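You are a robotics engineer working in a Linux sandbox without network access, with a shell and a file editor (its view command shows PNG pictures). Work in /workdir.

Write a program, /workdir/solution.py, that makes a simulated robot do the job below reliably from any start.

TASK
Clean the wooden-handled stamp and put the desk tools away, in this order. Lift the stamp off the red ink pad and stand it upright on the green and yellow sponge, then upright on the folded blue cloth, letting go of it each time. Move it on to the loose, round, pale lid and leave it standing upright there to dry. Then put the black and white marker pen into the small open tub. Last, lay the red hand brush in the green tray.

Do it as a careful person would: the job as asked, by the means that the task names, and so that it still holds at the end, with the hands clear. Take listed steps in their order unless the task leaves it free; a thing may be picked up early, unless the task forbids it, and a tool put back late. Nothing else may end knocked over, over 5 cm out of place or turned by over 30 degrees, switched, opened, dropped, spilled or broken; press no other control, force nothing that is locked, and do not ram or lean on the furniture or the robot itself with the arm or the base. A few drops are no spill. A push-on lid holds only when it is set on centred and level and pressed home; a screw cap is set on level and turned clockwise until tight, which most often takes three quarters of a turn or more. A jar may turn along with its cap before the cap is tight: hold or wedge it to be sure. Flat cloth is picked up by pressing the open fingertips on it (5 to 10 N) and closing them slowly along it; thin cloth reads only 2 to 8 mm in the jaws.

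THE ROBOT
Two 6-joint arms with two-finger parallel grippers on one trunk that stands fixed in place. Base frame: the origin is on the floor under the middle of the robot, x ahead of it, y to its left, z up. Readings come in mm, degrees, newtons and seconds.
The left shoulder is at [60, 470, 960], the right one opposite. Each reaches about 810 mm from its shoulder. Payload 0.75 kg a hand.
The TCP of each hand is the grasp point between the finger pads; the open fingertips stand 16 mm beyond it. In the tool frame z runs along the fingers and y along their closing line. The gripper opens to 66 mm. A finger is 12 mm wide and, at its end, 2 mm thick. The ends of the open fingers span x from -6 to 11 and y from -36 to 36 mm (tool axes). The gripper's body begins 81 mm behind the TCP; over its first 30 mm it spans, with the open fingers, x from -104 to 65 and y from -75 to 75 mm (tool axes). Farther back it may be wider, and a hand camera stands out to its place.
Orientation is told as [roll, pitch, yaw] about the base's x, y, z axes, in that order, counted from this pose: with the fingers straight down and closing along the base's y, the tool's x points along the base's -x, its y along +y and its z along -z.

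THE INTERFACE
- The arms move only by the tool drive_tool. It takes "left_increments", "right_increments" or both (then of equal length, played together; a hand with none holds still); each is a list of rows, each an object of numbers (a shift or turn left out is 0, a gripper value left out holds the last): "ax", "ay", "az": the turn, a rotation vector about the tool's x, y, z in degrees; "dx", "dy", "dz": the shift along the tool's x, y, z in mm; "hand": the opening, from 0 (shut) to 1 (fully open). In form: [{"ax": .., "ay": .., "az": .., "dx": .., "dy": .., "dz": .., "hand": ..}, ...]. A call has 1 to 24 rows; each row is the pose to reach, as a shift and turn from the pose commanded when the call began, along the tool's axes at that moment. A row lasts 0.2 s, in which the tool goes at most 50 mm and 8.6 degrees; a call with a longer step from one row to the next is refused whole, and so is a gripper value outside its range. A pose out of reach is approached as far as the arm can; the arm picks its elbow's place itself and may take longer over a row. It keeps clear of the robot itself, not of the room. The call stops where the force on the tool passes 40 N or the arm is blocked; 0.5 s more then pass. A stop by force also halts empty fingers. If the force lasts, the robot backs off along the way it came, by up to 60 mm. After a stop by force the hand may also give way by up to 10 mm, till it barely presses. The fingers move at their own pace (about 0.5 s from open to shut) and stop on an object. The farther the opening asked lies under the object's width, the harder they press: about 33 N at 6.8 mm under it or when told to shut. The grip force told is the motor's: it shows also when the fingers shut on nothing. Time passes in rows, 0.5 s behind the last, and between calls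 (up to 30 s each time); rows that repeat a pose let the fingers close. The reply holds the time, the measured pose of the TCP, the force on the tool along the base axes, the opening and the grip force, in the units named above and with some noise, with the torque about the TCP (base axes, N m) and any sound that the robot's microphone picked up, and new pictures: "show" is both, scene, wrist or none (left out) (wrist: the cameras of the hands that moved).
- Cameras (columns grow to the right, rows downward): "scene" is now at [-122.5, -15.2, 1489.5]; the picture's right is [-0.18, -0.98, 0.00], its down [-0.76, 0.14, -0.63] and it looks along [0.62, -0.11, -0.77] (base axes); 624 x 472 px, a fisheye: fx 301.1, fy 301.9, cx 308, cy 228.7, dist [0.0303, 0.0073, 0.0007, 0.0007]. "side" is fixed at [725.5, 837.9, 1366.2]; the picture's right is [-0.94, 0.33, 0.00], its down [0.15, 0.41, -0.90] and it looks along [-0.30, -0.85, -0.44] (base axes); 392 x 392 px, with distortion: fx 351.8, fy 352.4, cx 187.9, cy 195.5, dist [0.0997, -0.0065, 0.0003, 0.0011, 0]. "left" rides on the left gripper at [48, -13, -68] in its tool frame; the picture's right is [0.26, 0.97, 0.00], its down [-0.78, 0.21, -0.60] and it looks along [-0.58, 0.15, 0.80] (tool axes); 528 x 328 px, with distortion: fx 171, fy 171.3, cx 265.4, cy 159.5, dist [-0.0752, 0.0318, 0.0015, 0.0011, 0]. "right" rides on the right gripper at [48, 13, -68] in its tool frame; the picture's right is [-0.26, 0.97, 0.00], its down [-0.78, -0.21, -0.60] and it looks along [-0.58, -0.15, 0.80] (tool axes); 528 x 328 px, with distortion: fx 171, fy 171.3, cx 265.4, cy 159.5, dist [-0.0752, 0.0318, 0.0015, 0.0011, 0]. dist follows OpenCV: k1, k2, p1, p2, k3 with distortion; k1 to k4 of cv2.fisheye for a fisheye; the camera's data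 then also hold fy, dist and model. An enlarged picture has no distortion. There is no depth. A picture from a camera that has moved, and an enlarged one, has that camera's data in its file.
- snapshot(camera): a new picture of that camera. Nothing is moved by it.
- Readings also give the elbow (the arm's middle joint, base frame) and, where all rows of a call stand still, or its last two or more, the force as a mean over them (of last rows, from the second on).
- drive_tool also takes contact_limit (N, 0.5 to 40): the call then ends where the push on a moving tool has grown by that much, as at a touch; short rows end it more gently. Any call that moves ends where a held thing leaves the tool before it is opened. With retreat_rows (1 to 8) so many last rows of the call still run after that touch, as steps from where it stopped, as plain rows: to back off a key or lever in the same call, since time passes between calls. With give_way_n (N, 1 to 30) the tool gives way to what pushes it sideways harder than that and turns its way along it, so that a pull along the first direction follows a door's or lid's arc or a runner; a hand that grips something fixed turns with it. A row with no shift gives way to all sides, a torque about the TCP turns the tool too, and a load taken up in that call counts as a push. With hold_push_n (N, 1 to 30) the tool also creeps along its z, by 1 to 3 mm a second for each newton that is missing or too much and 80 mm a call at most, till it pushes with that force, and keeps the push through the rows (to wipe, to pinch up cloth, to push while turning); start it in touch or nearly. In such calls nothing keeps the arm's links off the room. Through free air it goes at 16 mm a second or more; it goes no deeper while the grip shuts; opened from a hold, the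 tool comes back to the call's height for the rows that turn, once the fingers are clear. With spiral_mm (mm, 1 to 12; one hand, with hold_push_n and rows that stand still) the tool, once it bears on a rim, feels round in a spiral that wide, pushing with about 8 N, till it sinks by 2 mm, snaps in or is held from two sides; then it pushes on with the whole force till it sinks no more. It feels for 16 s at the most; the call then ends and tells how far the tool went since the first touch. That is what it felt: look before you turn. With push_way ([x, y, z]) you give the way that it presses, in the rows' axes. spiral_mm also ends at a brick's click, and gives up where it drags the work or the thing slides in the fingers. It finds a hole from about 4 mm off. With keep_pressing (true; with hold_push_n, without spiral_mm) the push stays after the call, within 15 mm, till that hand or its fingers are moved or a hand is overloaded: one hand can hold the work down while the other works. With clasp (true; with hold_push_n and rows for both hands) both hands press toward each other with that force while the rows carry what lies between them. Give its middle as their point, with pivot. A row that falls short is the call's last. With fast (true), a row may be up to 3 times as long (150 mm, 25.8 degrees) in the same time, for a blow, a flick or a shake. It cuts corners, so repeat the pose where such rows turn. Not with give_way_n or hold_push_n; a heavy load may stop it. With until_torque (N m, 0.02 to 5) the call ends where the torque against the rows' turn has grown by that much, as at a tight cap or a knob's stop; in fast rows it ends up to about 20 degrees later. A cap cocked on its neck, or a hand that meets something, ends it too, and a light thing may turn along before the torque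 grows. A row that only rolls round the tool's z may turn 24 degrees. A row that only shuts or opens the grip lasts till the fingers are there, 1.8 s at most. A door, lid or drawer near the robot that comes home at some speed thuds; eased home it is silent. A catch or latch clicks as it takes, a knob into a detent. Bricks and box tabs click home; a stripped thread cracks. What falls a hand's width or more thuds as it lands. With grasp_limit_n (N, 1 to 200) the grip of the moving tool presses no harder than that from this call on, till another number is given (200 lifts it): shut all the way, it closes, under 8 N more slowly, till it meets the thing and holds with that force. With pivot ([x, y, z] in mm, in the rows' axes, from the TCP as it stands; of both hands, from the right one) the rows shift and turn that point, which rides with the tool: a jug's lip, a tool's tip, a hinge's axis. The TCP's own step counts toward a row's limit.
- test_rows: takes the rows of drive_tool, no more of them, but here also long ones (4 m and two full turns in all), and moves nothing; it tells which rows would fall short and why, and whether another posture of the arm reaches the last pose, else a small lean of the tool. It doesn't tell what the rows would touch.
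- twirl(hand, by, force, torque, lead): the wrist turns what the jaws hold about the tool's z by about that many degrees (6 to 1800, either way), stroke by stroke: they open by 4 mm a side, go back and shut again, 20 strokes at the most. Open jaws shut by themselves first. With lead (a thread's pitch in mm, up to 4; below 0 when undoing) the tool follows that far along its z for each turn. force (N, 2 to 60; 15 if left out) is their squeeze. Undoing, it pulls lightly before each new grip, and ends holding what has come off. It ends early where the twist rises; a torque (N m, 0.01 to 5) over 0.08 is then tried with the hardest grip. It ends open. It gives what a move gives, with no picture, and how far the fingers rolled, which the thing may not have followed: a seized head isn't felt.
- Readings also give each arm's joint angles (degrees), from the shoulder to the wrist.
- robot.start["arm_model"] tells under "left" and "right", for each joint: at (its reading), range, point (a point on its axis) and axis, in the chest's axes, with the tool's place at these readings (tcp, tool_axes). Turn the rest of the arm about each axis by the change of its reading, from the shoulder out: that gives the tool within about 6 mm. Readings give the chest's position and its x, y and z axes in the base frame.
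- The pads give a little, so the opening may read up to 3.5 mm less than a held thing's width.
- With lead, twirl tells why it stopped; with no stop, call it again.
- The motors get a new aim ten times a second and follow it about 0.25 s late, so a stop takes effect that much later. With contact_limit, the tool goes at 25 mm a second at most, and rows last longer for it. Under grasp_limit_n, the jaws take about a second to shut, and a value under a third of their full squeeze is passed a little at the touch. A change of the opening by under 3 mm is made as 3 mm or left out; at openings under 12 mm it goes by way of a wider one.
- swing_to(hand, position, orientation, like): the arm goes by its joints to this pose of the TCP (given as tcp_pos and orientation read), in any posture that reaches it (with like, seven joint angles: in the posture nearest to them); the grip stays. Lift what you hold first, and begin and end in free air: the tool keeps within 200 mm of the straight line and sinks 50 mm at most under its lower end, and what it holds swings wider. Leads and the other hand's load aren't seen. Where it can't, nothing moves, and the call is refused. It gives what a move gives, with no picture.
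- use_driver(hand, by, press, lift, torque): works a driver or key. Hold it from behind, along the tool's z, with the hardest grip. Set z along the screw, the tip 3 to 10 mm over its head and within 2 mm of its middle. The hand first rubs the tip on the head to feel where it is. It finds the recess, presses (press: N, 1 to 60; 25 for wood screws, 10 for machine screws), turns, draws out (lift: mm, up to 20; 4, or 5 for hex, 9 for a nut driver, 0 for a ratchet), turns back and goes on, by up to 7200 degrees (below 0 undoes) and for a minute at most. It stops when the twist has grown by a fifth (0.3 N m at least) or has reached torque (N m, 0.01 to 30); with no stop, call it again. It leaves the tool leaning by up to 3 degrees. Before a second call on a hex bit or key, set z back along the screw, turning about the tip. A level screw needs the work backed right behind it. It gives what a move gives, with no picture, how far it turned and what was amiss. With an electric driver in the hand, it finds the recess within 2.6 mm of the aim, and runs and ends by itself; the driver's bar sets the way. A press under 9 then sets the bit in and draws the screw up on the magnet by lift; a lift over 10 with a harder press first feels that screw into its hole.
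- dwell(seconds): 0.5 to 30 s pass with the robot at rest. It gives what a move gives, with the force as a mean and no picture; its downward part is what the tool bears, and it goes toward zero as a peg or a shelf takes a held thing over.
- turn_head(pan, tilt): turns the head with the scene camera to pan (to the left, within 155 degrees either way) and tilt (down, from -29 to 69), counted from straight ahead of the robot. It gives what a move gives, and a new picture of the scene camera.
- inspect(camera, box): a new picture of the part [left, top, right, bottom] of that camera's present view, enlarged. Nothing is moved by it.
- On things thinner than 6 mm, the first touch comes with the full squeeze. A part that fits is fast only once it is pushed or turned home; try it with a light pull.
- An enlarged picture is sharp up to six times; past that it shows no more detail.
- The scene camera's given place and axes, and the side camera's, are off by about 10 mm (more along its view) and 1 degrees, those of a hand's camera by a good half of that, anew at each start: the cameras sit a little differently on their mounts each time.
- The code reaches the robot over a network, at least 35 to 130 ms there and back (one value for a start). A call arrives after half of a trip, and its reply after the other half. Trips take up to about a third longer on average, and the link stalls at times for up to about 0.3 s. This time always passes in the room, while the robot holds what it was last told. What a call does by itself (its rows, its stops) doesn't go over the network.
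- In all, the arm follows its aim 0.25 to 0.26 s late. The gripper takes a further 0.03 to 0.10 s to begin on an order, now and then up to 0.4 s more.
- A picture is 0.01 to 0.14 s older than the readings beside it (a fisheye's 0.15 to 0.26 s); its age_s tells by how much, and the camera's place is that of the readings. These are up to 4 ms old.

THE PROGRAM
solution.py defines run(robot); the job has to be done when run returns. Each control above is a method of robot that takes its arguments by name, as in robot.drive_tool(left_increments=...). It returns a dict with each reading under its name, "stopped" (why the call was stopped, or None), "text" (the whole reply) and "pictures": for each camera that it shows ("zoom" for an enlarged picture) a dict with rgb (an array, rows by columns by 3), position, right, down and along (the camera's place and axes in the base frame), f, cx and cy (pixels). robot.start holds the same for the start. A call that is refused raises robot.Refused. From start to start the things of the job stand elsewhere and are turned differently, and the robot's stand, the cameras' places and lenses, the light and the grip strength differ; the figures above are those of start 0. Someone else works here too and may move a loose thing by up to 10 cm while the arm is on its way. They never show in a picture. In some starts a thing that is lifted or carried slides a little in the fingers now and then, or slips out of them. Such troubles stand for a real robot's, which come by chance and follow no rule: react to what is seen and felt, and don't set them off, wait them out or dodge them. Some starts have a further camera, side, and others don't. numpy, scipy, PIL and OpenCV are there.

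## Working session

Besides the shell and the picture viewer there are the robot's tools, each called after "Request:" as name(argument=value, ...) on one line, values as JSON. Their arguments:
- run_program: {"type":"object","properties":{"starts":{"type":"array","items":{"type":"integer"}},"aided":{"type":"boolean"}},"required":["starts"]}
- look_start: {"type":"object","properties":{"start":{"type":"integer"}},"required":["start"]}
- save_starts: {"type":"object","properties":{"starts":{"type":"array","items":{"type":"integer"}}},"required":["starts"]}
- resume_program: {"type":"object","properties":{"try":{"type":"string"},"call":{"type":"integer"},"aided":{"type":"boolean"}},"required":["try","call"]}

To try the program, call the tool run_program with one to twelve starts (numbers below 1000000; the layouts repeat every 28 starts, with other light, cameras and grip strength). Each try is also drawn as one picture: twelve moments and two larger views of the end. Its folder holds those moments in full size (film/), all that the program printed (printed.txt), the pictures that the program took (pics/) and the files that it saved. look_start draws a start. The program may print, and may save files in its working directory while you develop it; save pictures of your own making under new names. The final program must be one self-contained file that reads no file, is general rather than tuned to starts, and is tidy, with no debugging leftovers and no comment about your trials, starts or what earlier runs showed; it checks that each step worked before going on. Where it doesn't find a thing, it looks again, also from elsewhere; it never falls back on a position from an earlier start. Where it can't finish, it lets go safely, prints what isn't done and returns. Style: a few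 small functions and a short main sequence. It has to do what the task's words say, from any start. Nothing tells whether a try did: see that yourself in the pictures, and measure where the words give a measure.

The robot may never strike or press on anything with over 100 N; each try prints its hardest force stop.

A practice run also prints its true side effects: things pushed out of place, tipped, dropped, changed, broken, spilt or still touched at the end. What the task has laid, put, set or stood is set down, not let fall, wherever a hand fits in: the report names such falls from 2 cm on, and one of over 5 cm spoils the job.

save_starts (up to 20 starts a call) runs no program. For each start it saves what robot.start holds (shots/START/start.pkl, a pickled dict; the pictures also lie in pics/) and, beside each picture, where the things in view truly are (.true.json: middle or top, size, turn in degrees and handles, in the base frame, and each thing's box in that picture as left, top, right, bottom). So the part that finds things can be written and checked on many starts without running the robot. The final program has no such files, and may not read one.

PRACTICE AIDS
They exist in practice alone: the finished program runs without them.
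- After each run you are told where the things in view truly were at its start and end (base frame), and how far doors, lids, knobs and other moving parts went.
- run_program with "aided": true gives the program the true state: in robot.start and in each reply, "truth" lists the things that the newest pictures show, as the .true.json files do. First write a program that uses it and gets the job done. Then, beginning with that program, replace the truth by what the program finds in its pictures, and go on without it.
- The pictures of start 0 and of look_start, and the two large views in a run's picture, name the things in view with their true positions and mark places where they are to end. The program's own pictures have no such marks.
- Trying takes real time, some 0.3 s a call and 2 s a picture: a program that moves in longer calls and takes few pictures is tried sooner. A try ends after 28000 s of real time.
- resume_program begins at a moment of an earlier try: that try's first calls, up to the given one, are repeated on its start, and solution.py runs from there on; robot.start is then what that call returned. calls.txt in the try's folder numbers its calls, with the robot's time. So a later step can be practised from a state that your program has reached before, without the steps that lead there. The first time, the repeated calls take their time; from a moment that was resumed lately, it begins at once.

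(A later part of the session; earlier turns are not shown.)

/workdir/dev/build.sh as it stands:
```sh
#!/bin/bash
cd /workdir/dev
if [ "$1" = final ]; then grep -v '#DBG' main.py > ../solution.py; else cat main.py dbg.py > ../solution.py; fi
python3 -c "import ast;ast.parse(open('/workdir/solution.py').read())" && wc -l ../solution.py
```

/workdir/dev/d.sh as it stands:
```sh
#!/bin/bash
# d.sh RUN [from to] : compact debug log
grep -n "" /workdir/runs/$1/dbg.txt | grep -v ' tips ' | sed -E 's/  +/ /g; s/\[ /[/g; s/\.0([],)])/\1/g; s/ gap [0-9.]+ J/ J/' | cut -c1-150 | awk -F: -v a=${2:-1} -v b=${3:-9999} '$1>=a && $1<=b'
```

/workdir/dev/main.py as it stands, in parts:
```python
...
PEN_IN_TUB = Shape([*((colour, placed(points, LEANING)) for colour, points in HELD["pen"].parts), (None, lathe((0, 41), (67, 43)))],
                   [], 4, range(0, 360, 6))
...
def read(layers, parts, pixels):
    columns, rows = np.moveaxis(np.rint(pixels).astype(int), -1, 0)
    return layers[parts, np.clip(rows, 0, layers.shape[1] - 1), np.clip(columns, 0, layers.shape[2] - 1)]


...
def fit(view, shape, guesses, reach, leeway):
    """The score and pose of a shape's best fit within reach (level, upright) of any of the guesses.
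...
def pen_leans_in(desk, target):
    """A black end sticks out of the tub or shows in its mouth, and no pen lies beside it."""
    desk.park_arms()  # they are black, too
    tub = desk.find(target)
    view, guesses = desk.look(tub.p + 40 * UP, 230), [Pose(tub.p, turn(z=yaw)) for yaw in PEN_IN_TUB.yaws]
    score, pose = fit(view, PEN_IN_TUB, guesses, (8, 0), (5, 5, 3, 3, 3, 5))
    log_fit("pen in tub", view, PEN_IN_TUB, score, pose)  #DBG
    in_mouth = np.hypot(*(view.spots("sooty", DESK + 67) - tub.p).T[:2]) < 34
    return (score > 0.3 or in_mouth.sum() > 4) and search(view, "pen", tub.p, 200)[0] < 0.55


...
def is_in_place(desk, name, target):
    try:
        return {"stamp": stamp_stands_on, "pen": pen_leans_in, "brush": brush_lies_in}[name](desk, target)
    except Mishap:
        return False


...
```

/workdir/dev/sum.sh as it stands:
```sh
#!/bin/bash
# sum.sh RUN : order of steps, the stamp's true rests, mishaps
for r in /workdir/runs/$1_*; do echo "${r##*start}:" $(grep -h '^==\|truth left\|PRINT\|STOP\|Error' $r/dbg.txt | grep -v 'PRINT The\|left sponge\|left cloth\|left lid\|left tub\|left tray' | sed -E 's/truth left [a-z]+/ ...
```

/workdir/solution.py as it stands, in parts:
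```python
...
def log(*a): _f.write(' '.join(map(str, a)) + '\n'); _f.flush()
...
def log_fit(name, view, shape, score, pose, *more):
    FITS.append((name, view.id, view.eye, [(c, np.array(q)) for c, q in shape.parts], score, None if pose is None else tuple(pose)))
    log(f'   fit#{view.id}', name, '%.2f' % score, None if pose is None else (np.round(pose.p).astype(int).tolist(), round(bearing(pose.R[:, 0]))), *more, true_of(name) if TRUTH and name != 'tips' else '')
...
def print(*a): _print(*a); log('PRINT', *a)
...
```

Request:
run_program(starts=[37,59,44,45,46,47], aided=true)

```text
start 37: the program ran to its end; ended at 243 s after 193 calls; force stops 0; side effects: none; picture: runs/022_start37/film.png
truly, at the start (base frame, mm): rubber stamp middle [274.0, 104.0, 913.0], turned -90.0 degrees; sponge middle [550.0, 203.0, 876.0]; folded cleaning cloth middle [540.0, -52.0, 870.0], turned -84.0 degrees; lid middle [290.0, -56.0, 865.0], turned -90.0 degrees; marker pen middle [270.0, -189.0, 869.0], turned -25.0 degrees; tub top [467.0, -256.0, 864.0], turned -15.0 degrees; hand brush middle [260.0, -563.0, 899.0], turned 99.0 degrees; display tray top [460.0, -530.0, 864.0], turned 105.0 degrees; small bowl cover tub middle [467.0, -256.0, 894.0], turned -15.0 degrees; delivery note middle [420.0, 304.0, 860.0], turned -90.0 degrees; display tray middle [460.0, -530.0, 880.0], turned 105.0 degrees; kitchen scale middle [555.0, 479.0, 869.0], turned 0.0 degrees; empty label core middle [530.0, 284.0, 891.0], turned -90.0 degrees
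truly, at the end (base frame, mm): rubber stamp middle [293.0, -56.0, 908.0], turned -61.0 degrees; sponge middle [549.0, 203.0, 876.0]; folded cleaning cloth middle [541.0, -53.0, 870.0], turned -84.0 degrees; lid middle [291.0, -53.0, 865.0], turned -90.0 degrees; marker pen middle [485.0, -243.0, 918.0], turned 45.0 degrees; tub top [471.0, -253.0, 864.0], turned -15.0 degrees; hand brush middle [465.0, -549.0, 903.0], turned 108.0 degrees; display tray top [460.0, -530.0, 864.0], turned 105.0 degrees; kitchen scale middle [555.0, 479.0, 869.0], turned 0.0 degrees; delivery note middle [420.0, 304.0, 860.0], turned -90.0 degrees; empty label core middle [530.0, 284.0, 891.0], turned -90.0 degrees
truly, parts that move: kitchen scale tare button slides from 0 (shut) to 2 (open) mm: -0 at the start, -0 to -0 on the way, -0 at the end; top bench drawer slides from 0 (shut) to 400 (open) mm: 0 at the start, 0 to 0 on the way, 0 at the end; front carton flap turns from 0 (shut) to 150 (open) degrees: 128 at the start, 128 to 128 on the way, 128 at the end; clear key slides from 0 (shut) to 4 (open) mm: -0 at the start, -0 to -0 on the way, -0 at the end; print key slides from 0 (shut) to 4 (open) mm: -0 at the start, -0 to -0 on the way, -0 at the end; station power switch turns from -12 (shut) to 12 (open) degrees: 12 at the start, 12 to 12 on the way, 12 at the end; left carton flap turns from 0 (shut) to 150 (open) degrees: 108 at the start, 108 to 108 on the way, 108 at the end; right carton flap turns from 0 (shut) to 150 (open) degrees: 112 at the start, 112 to 112 on the way, 112 at the end
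The stamp is on the sponge.
The stamp is on the cloth.
The stamp is on the lid.
The pen is in the tub.
The brush is in the tray.
Done.

start 59: the program ran to its end; ended at 243 s after 186 calls; force stops 0; side effects: none; picture: runs/022_start59/film.png
truly, at the start (base frame, mm): rubber stamp middle [274.0, 105.0, 913.0], turned -90.0 degrees; sponge middle [567.0, 187.0, 876.0]; folded cleaning cloth middle [569.0, -5.0, 870.0], turned -47.0 degrees; lid middle [290.0, -55.0, 865.0], turned -90.0 degrees; marker pen middle [268.0, -188.0, 869.0], turned 21.0 degrees; tub top [539.0, -206.0, 864.0], turned -124.0 degrees; hand brush middle [251.0, -505.0, 899.0], turned 79.0 degrees; display tray top [455.0, -497.0, 864.0], turned 99.0 degrees; ink pad middle [310.0, 105.0, 868.0], turned -90.0 degrees; small bowl cover tub middle [539.0, -206.0, 894.0], turned -124.0 degrees; delivery note middle [420.0, 305.0, 860.0], turned -90.0 degrees; display tray middle [455.0, -497.0, 880.0], turned 99.0 degrees; empty label core middle [530.0, 285.0, 891.0], turned -90.0 degrees; front carton flap middle [694.0, 55.0, 1007.0], turned to 128.0 degrees (shut 0.0, open 150.0)
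truly, at the end (base frame, mm): rubber stamp middle [292.0, -55.0, 908.0], turned -57.0 degrees; sponge middle [565.0, 187.0, 876.0]; folded cleaning cloth middle [568.0, -7.0, 870.0], turned -47.0 degrees; lid middle [291.0, -54.0, 865.0], turned -90.0 degrees; marker pen middle [557.0, -200.0, 918.0], turned 32.0 degrees; tub top [540.0, -205.0, 864.0], turned -125.0 degrees; hand brush middle [456.0, -509.0, 903.0], turned 96.0 degrees; display tray top [455.0, -497.0, 864.0], turned 99.0 degrees; kitchen scale middle [555.0, 480.0, 869.0], turned 0.0 degrees; delivery note middle [420.0, 305.0, 860.0], turned -90.0 degrees; empty label core middle [530.0, 285.0, 891.0], turned -90.0 degrees
truly, parts that move: front carton flap turns from 0 (shut) to 150 (open) degrees: 128 at the start, 128 to 128 on the way, 128 at the end; kitchen scale tare button slides from 0 (shut) to 2 (open) mm: -0 at the start, -0 to -0 on the way, -0 at the end; top bench drawer slides from 0 (shut) to 400 (open) mm: 0 at the start, 0 to 0 on the way, 0 at the end; left carton flap turns from 0 (shut) to 150 (open) degrees: 108 at the start, 108 to 108 on the way, 108 at the end; clear key slides from 0 (shut) to 4 (open) mm: -0 at the start, -0 to -0 on the way, -0 at the end; station power switch turns from -12 (shut) to 12 (open) degrees: 12 at the start, 12 to 12 on the way, 12 at the end; print key slides from 0 (shut) to 4 (open) mm: -0 at the start, -0 to -0 on the way, -0 at the end; right carton flap turns from 0 (shut) to 150 (open) degrees: 112 at the start, 112 to 112 on the way, 112 at the end
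The stamp is on the sponge.
The stamp is on the cloth.
The stamp is on the lid.
The pen is in the tub.
The brush is in the tray.
Done.

start 44: the program ran to its end; ended at 228 s after 165 calls; force stops 0; side effects: none; picture: runs/022_start44/film.png
truly, at the start (base frame, mm): rubber stamp middle [274.0, 183.0, 913.0], turned -90.0 degrees; sponge middle [499.0, 223.0, 876.0]; folded cleaning cloth middle [528.0, 52.0, 870.0], turned -174.0 degrees; lid middle [290.0, 23.0, 865.0], turned -90.0 degrees; marker pen middle [247.0, -99.0, 869.0], turned 148.0 degrees; tub top [448.0, -136.0, 864.0], turned 45.0 degrees; hand brush middle [236.0, -432.0, 899.0], turned 94.0 degrees; display tray top [439.0, -400.0, 864.0], turned -92.0 degrees; ink pad middle [310.0, 183.0, 868.0], turned -90.0 degrees; small bowl cover tub middle [448.0, -136.0, 894.0], turned 45.0 degrees; display tray middle [439.0, -400.0, 880.0], turned -92.0 degrees; delivery note middle [420.0, 383.0, 860.0], turned -90.0 degrees; front carton flap middle [694.0, 55.0, 1007.0], turned to 128.0 degrees (shut 0.0, open 150.0); empty label core middle [530.0, 363.0, 891.0], turned -90.0 degrees
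truly, at the end (base frame, mm): rubber stamp middle [291.0, 23.0, 908.0], turned -96.0 degrees; sponge middle [499.0, 222.0, 876.0]; folded cleaning cloth middle [527.0, 53.0, 870.0], turned -174.0 degrees; lid middle [291.0, 22.0, 865.0], turned -90.0 degrees; marker pen middle [452.0, -122.0, 918.0], turned 73.0 degrees; tub top [446.0, -138.0, 864.0], turned 45.0 degrees; hand brush middle [438.0, -411.0, 903.0], turned 91.0 degrees; display tray top [439.0, -400.0, 864.0], turned -92.0 degrees; delivery note middle [420.0, 383.0, 860.0], turned -90.0 degrees; kitchen scale middle [555.0, 558.0, 869.0], turned 0.0 degrees; empty label core middle [530.0, 363.0, 891.0], turned -90.0 degrees; kitchen scale tare button middle [610.0, 472.0, 879.0], slid to -0.0 (shut 0.0, open 2.0)
truly, parts that move: front carton flap turns from 0 (shut) to 150 (open) degrees: 128 at the start, 128 to 128 on the way, 128 at the end; kitchen scale tare button slides from 0 (shut) to 2 (open) mm: -0 at the start, -0 to -0 on the way, -0 at the end; top bench drawer slides from 0 (shut) to 400 (open) mm: 0 at the start, 0 to 0 on the way, 0 at the end; clear key slides from 0 (shut) to 4 (open) mm: -0 at the start, -0 to -0 on the way, -0 at the end; print key slides from 0 (shut) to 4 (open) mm: -0 at the start, -0 to -0 on the way, -0 at the end; left carton flap turns from 0 (shut) to 150 (open) degrees: 108 at the start, 108 to 108 on the way, 108 at the end; station power switch turns from -12 (shut) to 12 (open) degrees: 12 at the start, 12 to 12 on the way, 12 at the end; right carton flap turns from 0 (shut) to 150 (open) degrees: 112 at the start, 112 to 112 on the way, 112 at the end
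The stamp is on the sponge.
The stamp is on the cloth.
The stamp is on the lid.
The pen is in the tub.
The brush is in the tray.
Done.

start 45: the program ran to its end; ended at 258 s after 205 calls; force stops 0; side effects: none; picture: runs/022_start45/film.png
truly, at the start (base frame, mm): rubber stamp middle [274.0, 85.0, 913.0], turned -90.0 degrees; sponge middle [522.0, 183.0, 876.0]; folded cleaning cloth middle [545.0, -59.0, 870.0], turned -50.0 degrees; lid middle [290.0, -75.0, 865.0], turned -90.0 degrees; marker pen middle [291.0, -246.0, 869.0], turned 50.0 degrees; tub top [452.0, -239.0, 864.0], turned -9.0 degrees; hand brush middle [264.0, -472.0, 899.0], turned -116.0 degrees; display tray top [450.0, -475.0, 864.0], turned -90.0 degrees; small bowl cover tub middle [452.0, -239.0, 894.0], turned -9.0 degrees; delivery note middle [420.0, 285.0, 860.0], turned -90.0 degrees; kitchen scale middle [555.0, 460.0, 869.0], turned 0.0 degrees; display tray middle [450.0, -475.0, 880.0], turned -90.0 degrees; empty label core middle [530.0, 265.0, 891.0], turned -90.0 degrees; kitchen scale tare button middle [610.0, 374.0, 879.0], slid to -0.0 (shut 0.0, open 2.0)
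truly, at the end (base frame, mm): rubber stamp middle [290.0, -74.0, 908.0], turned -59.0 degrees; sponge middle [521.0, 184.0, 876.0]; folded cleaning cloth middle [544.0, -62.0, 870.0], turned -50.0 degrees; lid middle [291.0, -74.0, 865.0], turned -90.0 degrees; marker pen middle [468.0, -226.0, 917.0], turned 46.0 degrees; tub top [451.0, -235.0, 864.0], turned -9.0 degrees; hand brush middle [464.0, -469.0, 903.0], turned -87.0 degrees; display tray top [450.0, -475.0, 864.0], turned -90.0 degrees; kitchen scale middle [555.0, 460.0, 869.0], turned 0.0 degrees; delivery note middle [420.0, 285.0, 860.0], turned -90.0 degrees; empty label core middle [530.0, 265.0, 891.0], turned -90.0 degrees
truly, parts that move: kitchen scale tare button slides from 0 (shut) to 2 (open) mm: -0 at the start, -0 to -0 on the way, -0 at the end; top bench drawer slides from 0 (shut) to 400 (open) mm: 0 at the start, 0 to 0 on the way, 0 at the end; front carton flap turns from 0 (shut) to 150 (open) degrees: 128 at the start, 128 to 128 on the way, 128 at the end; clear key slides from 0 (shut) to 4 (open) mm: -0 at the start, -0 to -0 on the way, -0 at the end; left carton flap turns from 0 (shut) to 150 (open) degrees: 108 at the start, 108 to 108 on the way, 108 at the end; print key slides from 0 (shut) to 4 (open) mm: -0 at the start, -0 to -0 on the way, -0 at the end; station power switch turns from -12 (shut) to 12 (open) degrees: 12 at the start, 12 to 12 on the way, 12 at the end; right carton flap turns from 0 (shut) to 150 (open) degrees: 112 at the start, 112 to 112 on the way, 112 at the end
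The stamp is on the sponge.
The stamp is on the cloth.
The stamp is on the lid.
pen to tub: the pen is not where it was
The pen is in the tub.
The brush is in the tray.
Done.

start 46: the program ran to its end; ended at 257 s after 192 calls; force stops 0; side effects: none; picture: runs/022_start46/film.png
truly, at the start (base frame, mm): rubber stamp middle [274.0, 38.0, 913.0], turned -90.0 degrees; sponge middle [462.0, 107.0, 876.0]; folded cleaning cloth middle [537.0, -86.0, 870.0], turned -71.0 degrees; lid middle [290.0, -122.0, 865.0], turned -90.0 degrees; marker pen middle [270.0, -292.0, 869.0], turned -90.0 degrees; tub top [486.0, -271.0, 864.0], turned 144.0 degrees; hand brush middle [232.0, -593.0, 899.0], turned -91.0 degrees; display tray top [380.0, -569.0, 864.0], turned -95.0 degrees; kitchen scale middle [555.0, 413.0, 869.0], turned 0.0 degrees; small bowl cover tub middle [486.0, -271.0, 894.0], turned 144.0 degrees; delivery note middle [420.0, 238.0, 860.0], turned -90.0 degrees; empty label core middle [530.0, 218.0, 891.0], turned -90.0 degrees; display tray middle [380.0, -569.0, 880.0], turned -95.0 degrees; print key middle [693.0, 362.0, 901.0], slid to -0.0 (shut 0.0, open 4.0); clear key middle [693.0, 304.0, 901.0], slid to -0.0 (shut 0.0, open 4.0); station power switch middle [733.0, 331.0, 901.0], turned to 12.0 degrees (shut -12.0, open 12.0)
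truly, at the end (base frame, mm): rubber stamp middle [293.0, -121.0, 908.0], turned -71.0 degrees; sponge middle [460.0, 106.0, 876.0]; folded cleaning cloth middle [537.0, -87.0, 870.0], turned -72.0 degrees; lid middle [291.0, -122.0, 865.0], turned -90.0 degrees; marker pen middle [503.0, -264.0, 919.0], turned -154.0 degrees; tub top [487.0, -267.0, 864.0], turned 146.0 degrees; hand brush middle [395.0, -570.0, 903.0], turned -94.0 degrees; display tray top [380.0, -569.0, 864.0], turned -95.0 degrees; kitchen scale middle [555.0, 413.0, 869.0], turned 0.0 degrees; delivery note middle [420.0, 238.0, 860.0], turned -90.0 degrees
truly, parts that move: print key slides from 0 (shut) to 4 (open) mm: -0 at the start, -0 to -0 on the way, -0 at the end; clear key slides from 0 (shut) to 4 (open) mm: -0 at the start, -0 to -0 on the way, -0 at the end; station power switch turns from -12 (shut) to 12 (open) degrees: 12 at the start, 12 to 12 on the way, 12 at the end; top bench drawer slides from 0 (shut) to 400 (open) mm: 0 at the start, 0 to 0 on the way, 0 at the end; front carton flap turns from 0 (shut) to 150 (open) degrees: 128 at the start, 128 to 128 on the way, 128 at the end; left carton flap turns from 0 (shut) to 150 (open) degrees: 108 at the start, 108 to 108 on the way, 108 at the end; kitchen scale tare button slides from 0 (shut) to 2 (open) mm: -0 at the start, -0 to -0 on the way, -0 at the end; right carton flap turns from 0 (shut) to 150 (open) degrees: 112 at the start, 112 to 112 on the way, 112 at the end
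The stamp is on the sponge.
The stamp is on the cloth.
The stamp is on the lid.
The pen is in the tub.
The brush is in the tray.
Done.

start 47: the program ran to its end; ended at 228 s after 176 calls; force stops 0; side effects: none; picture: runs/022_start47/film.png
truly, at the start (base frame, mm): rubber stamp middle [274.0, 191.0, 913.0], turned -90.0 degrees; sponge middle [521.0, 241.0, 876.0]; folded cleaning cloth middle [460.0, 61.0, 870.0], turned 0.0 degrees; lid middle [290.0, 31.0, 865.0], turned -90.0 degrees; marker pen middle [270.0, -139.0, 869.0], turned -90.0 degrees; tub top [447.0, -119.0, 864.0], turned -116.0 degrees; hand brush middle [280.0, -368.0, 899.0], turned 76.0 degrees; display tray top [485.0, -398.0, 864.0], turned 89.0 degrees; ink pad middle [310.0, 191.0, 868.0], turned -90.0 degrees; small bowl cover tub middle [447.0, -119.0, 894.0], turned -116.0 degrees; display tray middle [485.0, -398.0, 880.0], turned 89.0 degrees; front carton flap middle [694.0, 55.0, 1007.0], turned to 128.0 degrees (shut 0.0, open 150.0); delivery note middle [420.0, 391.0, 860.0], turned -90.0 degrees
truly, at the end (base frame, mm): rubber stamp middle [293.0, 28.0, 908.0], turned -99.0 degrees; sponge middle [520.0, 241.0, 876.0]; folded cleaning cloth middle [460.0, 61.0, 870.0], turned 0.0 degrees; lid middle [291.0, 29.0, 865.0], turned -90.0 degrees; marker pen middle [450.0, -99.0, 919.0], turned -108.0 degrees; tub top [447.0, -115.0, 864.0], turned -117.0 degrees; hand brush middle [491.0, -412.0, 903.0], turned 89.0 degrees; display tray top [485.0, -398.0, 864.0], turned 89.0 degrees; delivery note middle [420.0, 391.0, 860.0], turned -90.0 degrees; kitchen scale middle [555.0, 566.0, 869.0], turned 0.0 degrees; empty label core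 middle [530.0, 371.0, 891.0], turned -90.0 degrees
truly, parts that move: front carton flap turns from 0 (shut) to 150 (open) degrees: 128 at the start, 128 to 128 on the way, 128 at the end; kitchen scale tare button slides from 0 (shut) to 2 (open) mm: -0 at the start, -0 to -0 on the way, -0 at the end; top bench drawer slides from 0 (shut) to 400 (open) mm: 0 at the start, 0 to 0 on the way, 0 at the end; clear key slides from 0 (shut) to 4 (open) mm: -0 at the start, -0 to -0 on the way, -0 at the end; print key slides from 0 (shut) to 4 (open) mm: -0 at the start, -0 to -0 on the way, -0 at the end; left carton flap turns from 0 (shut) to 150 (open) degrees: 108 at the start, 108 to 108 on the way, 108 at the end; station power switch turns from -12 (shut) to 12 (open) degrees: 12 at the start, 12 to 12 on the way, 12 at the end; left cupboard door turns from 0 (shut) to 105 (open) degrees: 0 at the start, 0 to 0 on the way, 0 at the end
The stamp is on the sponge.
The stamp is on the cloth.
The stamp is on the lid.
The pen is in the tub.
The brush is in the tray.
Done.
```

```bash
cd /workdir; dev/sum.sh 022; for r in runs/022_*; do echo $r; grep 'held:brush\|truth hover brush' $r/dbg.txt | sed -E 's/  +/ /g; s/\[ /[/g; s/\.0([],)])/\1/g' | cut -c1-140 ; done; dev/d.sh 022_start45 | grep -v ' m#' | sed -n '/== pen/,/pen is in/p'
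```

```text
37: sponge L; [544 194 931] -61 0;cloth L; [539 -56 919] -79 0;lid R; [293 -56 908] -61 0;tub R; [485 -243 918] 45 46;tray R; [465 -549 903] 108 0;PRINT Done.;
44: sponge L; [500 211 931] -63 0;cloth L; [522 40 919] -76 0;lid L; [291 23 908] -96 0;tub R; [452 -122 918] 73 47;tray R; [438 -411 903] 91 0;PRINT Done.;
45: sponge L; [527 177 931] -62 0;cloth L; [560 -62 919] -77 0;lid R; [290 -74 908] -59 0;tub R;PRINT pen to tub: the pen is not where it was;tub R; [468 -226 917] 46 116;tray R; [464 -469 903] -87 0;PRINT Done.;
46: sponge L; [471 110 931] -72 0;cloth R; [540 -83 919] -88 0;lid R; [293 -121 908] -71 0;tub R; [503 -264 919] -154 73;tray R; [395 -570 903] -94 0;PRINT Done.;
47: sponge L; [520 234 931] -66 0;cloth L; [456 65 919] -83 0;lid L; [293 28 908] -99 0;tub R; [450 -99 919] -108 60;tray R; [491 -412 903] 89 0;PRINT Done.;
59: sponge L; [563 177 931] -60 0;cloth L; [565 -8 919] -75 0;lid R; [292 -55 908] -57 0;tub R; [557 -200 918] 32 59;tray R; [456 -509 903] 96 0;PRINT Done.;
runs/022_start37
 fit#176 held:brush 0.47 ([475, -544, 933], -68) [-1.7 1.3 0.2] [1. -1. 5.] ([463, -547, 972], 109, 0)
 truth hover brush ([463, -547, 972], 109, 0)
runs/022_start44
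 fit#147 held:brush 0.68 ([442, -396, 938], -91) [1.8 -5.5 -0.9] [-4. -1. 0.] ([439, -414, 978], 90, 0)
 truth hover brush ([439, -414, 978], 90, 0)
runs/022_start45
 fit#182 held:brush 0.71 ([407, -467, 933], 94) [-13.1 -1.3 0.3] [-1. 2. 3.] ([444, -470, 971], -85, 1)
 fit#187 held:brush 0.58 ([420, -465, 933], 92) [-2.2 0.8 -0.1] [0. 1. 0.] ([460, -470, 971], -87, 0)
 truth hover brush ([460, -470, 971], -87, 0)
runs/022_start46
 fit#170 held:brush 0.73 ([372, -544, 933], 88) [-8.2 10.3 -0.7] [3. 2. 3.] ([383, -561, 972], -94, 0)
 fit#175 held:brush 0.72 ([379, -555, 934], 88) [-1.8 0.3 0. ] [-0. 1. -0.] ([391, -570, 972], -94, 3)
 truth hover brush ([391, -570, 972], -94, 3)
runs/022_start47
 fit#153 held:brush 0.73 ([503, -413, 937], -93) [4.2 -1. -0.6] [-2. -1. -1.] ([494, -410, 977], 89, 1)
 fit#157 held:brush 0.75 ([496, -412, 930], -92) [0.6 0.4 0. ] [-0. -1. 0.] ([487, -412, 968], 89, 3)
 truth hover brush ([487, -412, 968], 89, 3)
runs/022_start59
 fit#169 held:brush 0.42 ([451, -531, 934], -83) [-1.9 -0.8 -0.1] [-0. -3. -1.] ([453, -512, 973], 98, 1)
 truth hover brush ([453, -512, 973], 98, 1)
168:== pen tub right
169: options [(104, 'r', 0), (8, 'r', 1)]
173: fit#117 hand:pen 0.82 ([295, -259, 854], 45) [24.9 -16.6 -5.9] ([291, -246, 869], 50, 0)
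177: fit#120 hand:pen -0.92 ([279, -271, 858], 46) [-16.4 -13.6 -0. ] ([331, -188, 869], 50, 0)
178:PRINT pen to tub: the pen is not where it was
181: fit#124 tub 0.93 ([424, -237, 860], 3) ([452, -239, 894], -9, 0)
182: fit#125 pen in tub 0.00 ([416, -245, 860], 132) None
183: fit#126 tub 0.95 ([425, -237, 860], 2) ([452, -239, 894], -9, 0)
184: fit#128 pen 0.93 ([310, -185, 860], 49) ([331, -188, 869], 50, 0)
185: options [(606, 'l', 0), (544, 'l', 1), (86, 'r', 0), (27, 'r', 1)]
186:== pen tub right
187: options [(86, 'r', 0), (27, 'r', 1)]
191: fit#133 hand:pen 0.85 ([336, -200, 852], 46) [25.9 -15.3 -7.8] ([331, -188, 869], 50, 0)
194: fit#135 hand:pen 0.95 ([332, -190, 859], 46) [-4.4 9.3 4.1] ([331, -188, 869], 50, 0)
195: grip 38 gap 37.7
201: grip 0 gap 19.2
202: truth grasped pen ([331, -190, 869], 47, 0)
205: truth lifted pen ([328, -190, 1018], 48, 3)
209: fit#148 tub 0.90 ([424, -237, 860], 2) ([452, -239, 894], -9, 0)
210: fit#148 held:pen 0.44 ([446, -231, 1026], 61) [8.1 -13.6 -0.2] [-1. -1. 1.] ([461, -238, 1040], 61, 62)
215: fit#153 tub 0.87 ([425, -237, 860], 1) ([452, -239, 894], -9, 0)
216: fit#153 held:pen 0.46 ([442, -217, 1020], 58) [5.4 -1.9 -3.9] [-0. 2. -0.] ([451, -222, 1039], 61, 62)
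217: truth hover pen ([451, -222, 1039], 61, 62)
220: truth down pen ([445, -223, 941], 60, 61)
221: dz -0.7
222: fit#156 tub 0.52 ([425, -238, 860], 3) ([452, -239, 894], -9, 0)
223: grip 51.1 gap 51.1
225: grip 66 gap 66.0
227: truth left pen ([468, -226, 917], 46, 116)
228: truth left tub ([451, -235, 894], -9, 0)
230: fit#163 tub 0.87 ([424, -233, 860], 2) ([451, -235, 894], -9, 0)
231: fit#164 pen in tub 0.70 ([418, -232, 861], 37) None
232:PRINT The pen is in the tub.
```

```bash
cd /workdir; cp dev/main.py dev/main_v6.py; dev/build.sh final; grep -n "log(\|log_\|DBG\|truth\|open(\|pickle\|start[0-9]" solution.py; python3 -m pyflakes solution.py 2>&1 | head; python3 - <<'E'
import ast,re
s=open('/workdir/solution.py').read()
t=ast.parse(s)
for n in ast.walk(t):
    if isinstance(n,(ast.FunctionDef,ast.ClassDef)):
        c=len(re.findall(r'\b'+n.name+r'\b',s))
        if c<2: print('unused',n.name)
        if isinstance(n,ast.FunctionDef):
            st={x.id for x in ast.walk(n) if isinstance(x,ast.Name) and isinstance(x.ctx,ast.Store)}
            ld={x.id for x in ast.walk(n) if isinstance(x,ast.Name) and isinstance(x.ctx,ast.Load)}
            if st-ld-{'_'}: print(n.name,'unused locals',st-ld-{'_'})
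            if n.end_lineno-n.lineno>22: print('long',n.name,n.end_lineno-n.lineno)
for n in t.body:
    if isinstance(n,ast.Assign):
        for x in ast.walk(n.targets[0]):
            if isinstance(x,ast.Name) and len(re.findall(r'\b'+x.id+r'\b',s))<2: print('unused const',x.id)
print(max(len(l) for l in s.splitlines()))
E
md5sum solution.py
```

```text
802 ../solution.py
146:    log = np.log(cv2.GaussianBlur(rgb.astype(np.float32), (0, 0), 0.9) + 4)
python3.13: No module named pyflakes
long pick 24
pen_leans_in unused locals {'pose'}
unused run
144
ca5b850fe2d8ec05d641a0ff507614ad  solution.py
```

```bash
cd /workdir; python3 - <<'E'
p='dev/main.py'
s=open(p).read()
s=s.replace('''    score, pose = fit(view, PEN_IN_TUB, guesses, (8, 0), (5, 5, 3, 3, 3, 5))
    log_fit("pen in tub", view, PEN_IN_TUB, score, pose)  #DBG
''','''    score = fit(view, PEN_IN_TUB, guesses, (8, 0), (5, 5, 3, 3, 3, 5))[0]
    log("   pen in tub %.2f" % score)  #DBG
''')
s=s.replace('''[name](desk, target)
    except Mishap:
        return False''','''[name](desk, target)
    except (Mishap, desk.robot.Refused):
        return False''')
open(p,'w').write(s)
E
dev/build.sh final; diff dev/main.py dev/main_v6.py; md5sum solution.py; python3 -c "print([(n,n%28) for n in range(100,112)])"
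```

```text
802 ../solution.py
767,768c767,768
<     score = fit(view, PEN_IN_TUB, guesses, (8, 0), (5, 5, 3, 3, 3, 5))[0]
<     log("   pen in tub %.2f" % score)  #DBG
---
>     score, pose = fit(view, PEN_IN_TUB, guesses, (8, 0), (5, 5, 3, 3, 3, 5))
>     log_fit("pen in tub", view, PEN_IN_TUB, score, pose)  #DBG
789c789
<     except (Mishap, desk.robot.Refused):
---
>     except Mishap:
0aca0cf5de5bb7eb9fcfb4ad2f986833  solution.py
[(100, 16), (101, 17), (102, 18), (103, 19), (104, 20), (105, 21), (106, 22), (107, 23), (108, 24), (109, 25), (110, 26), (111, 27)]
```

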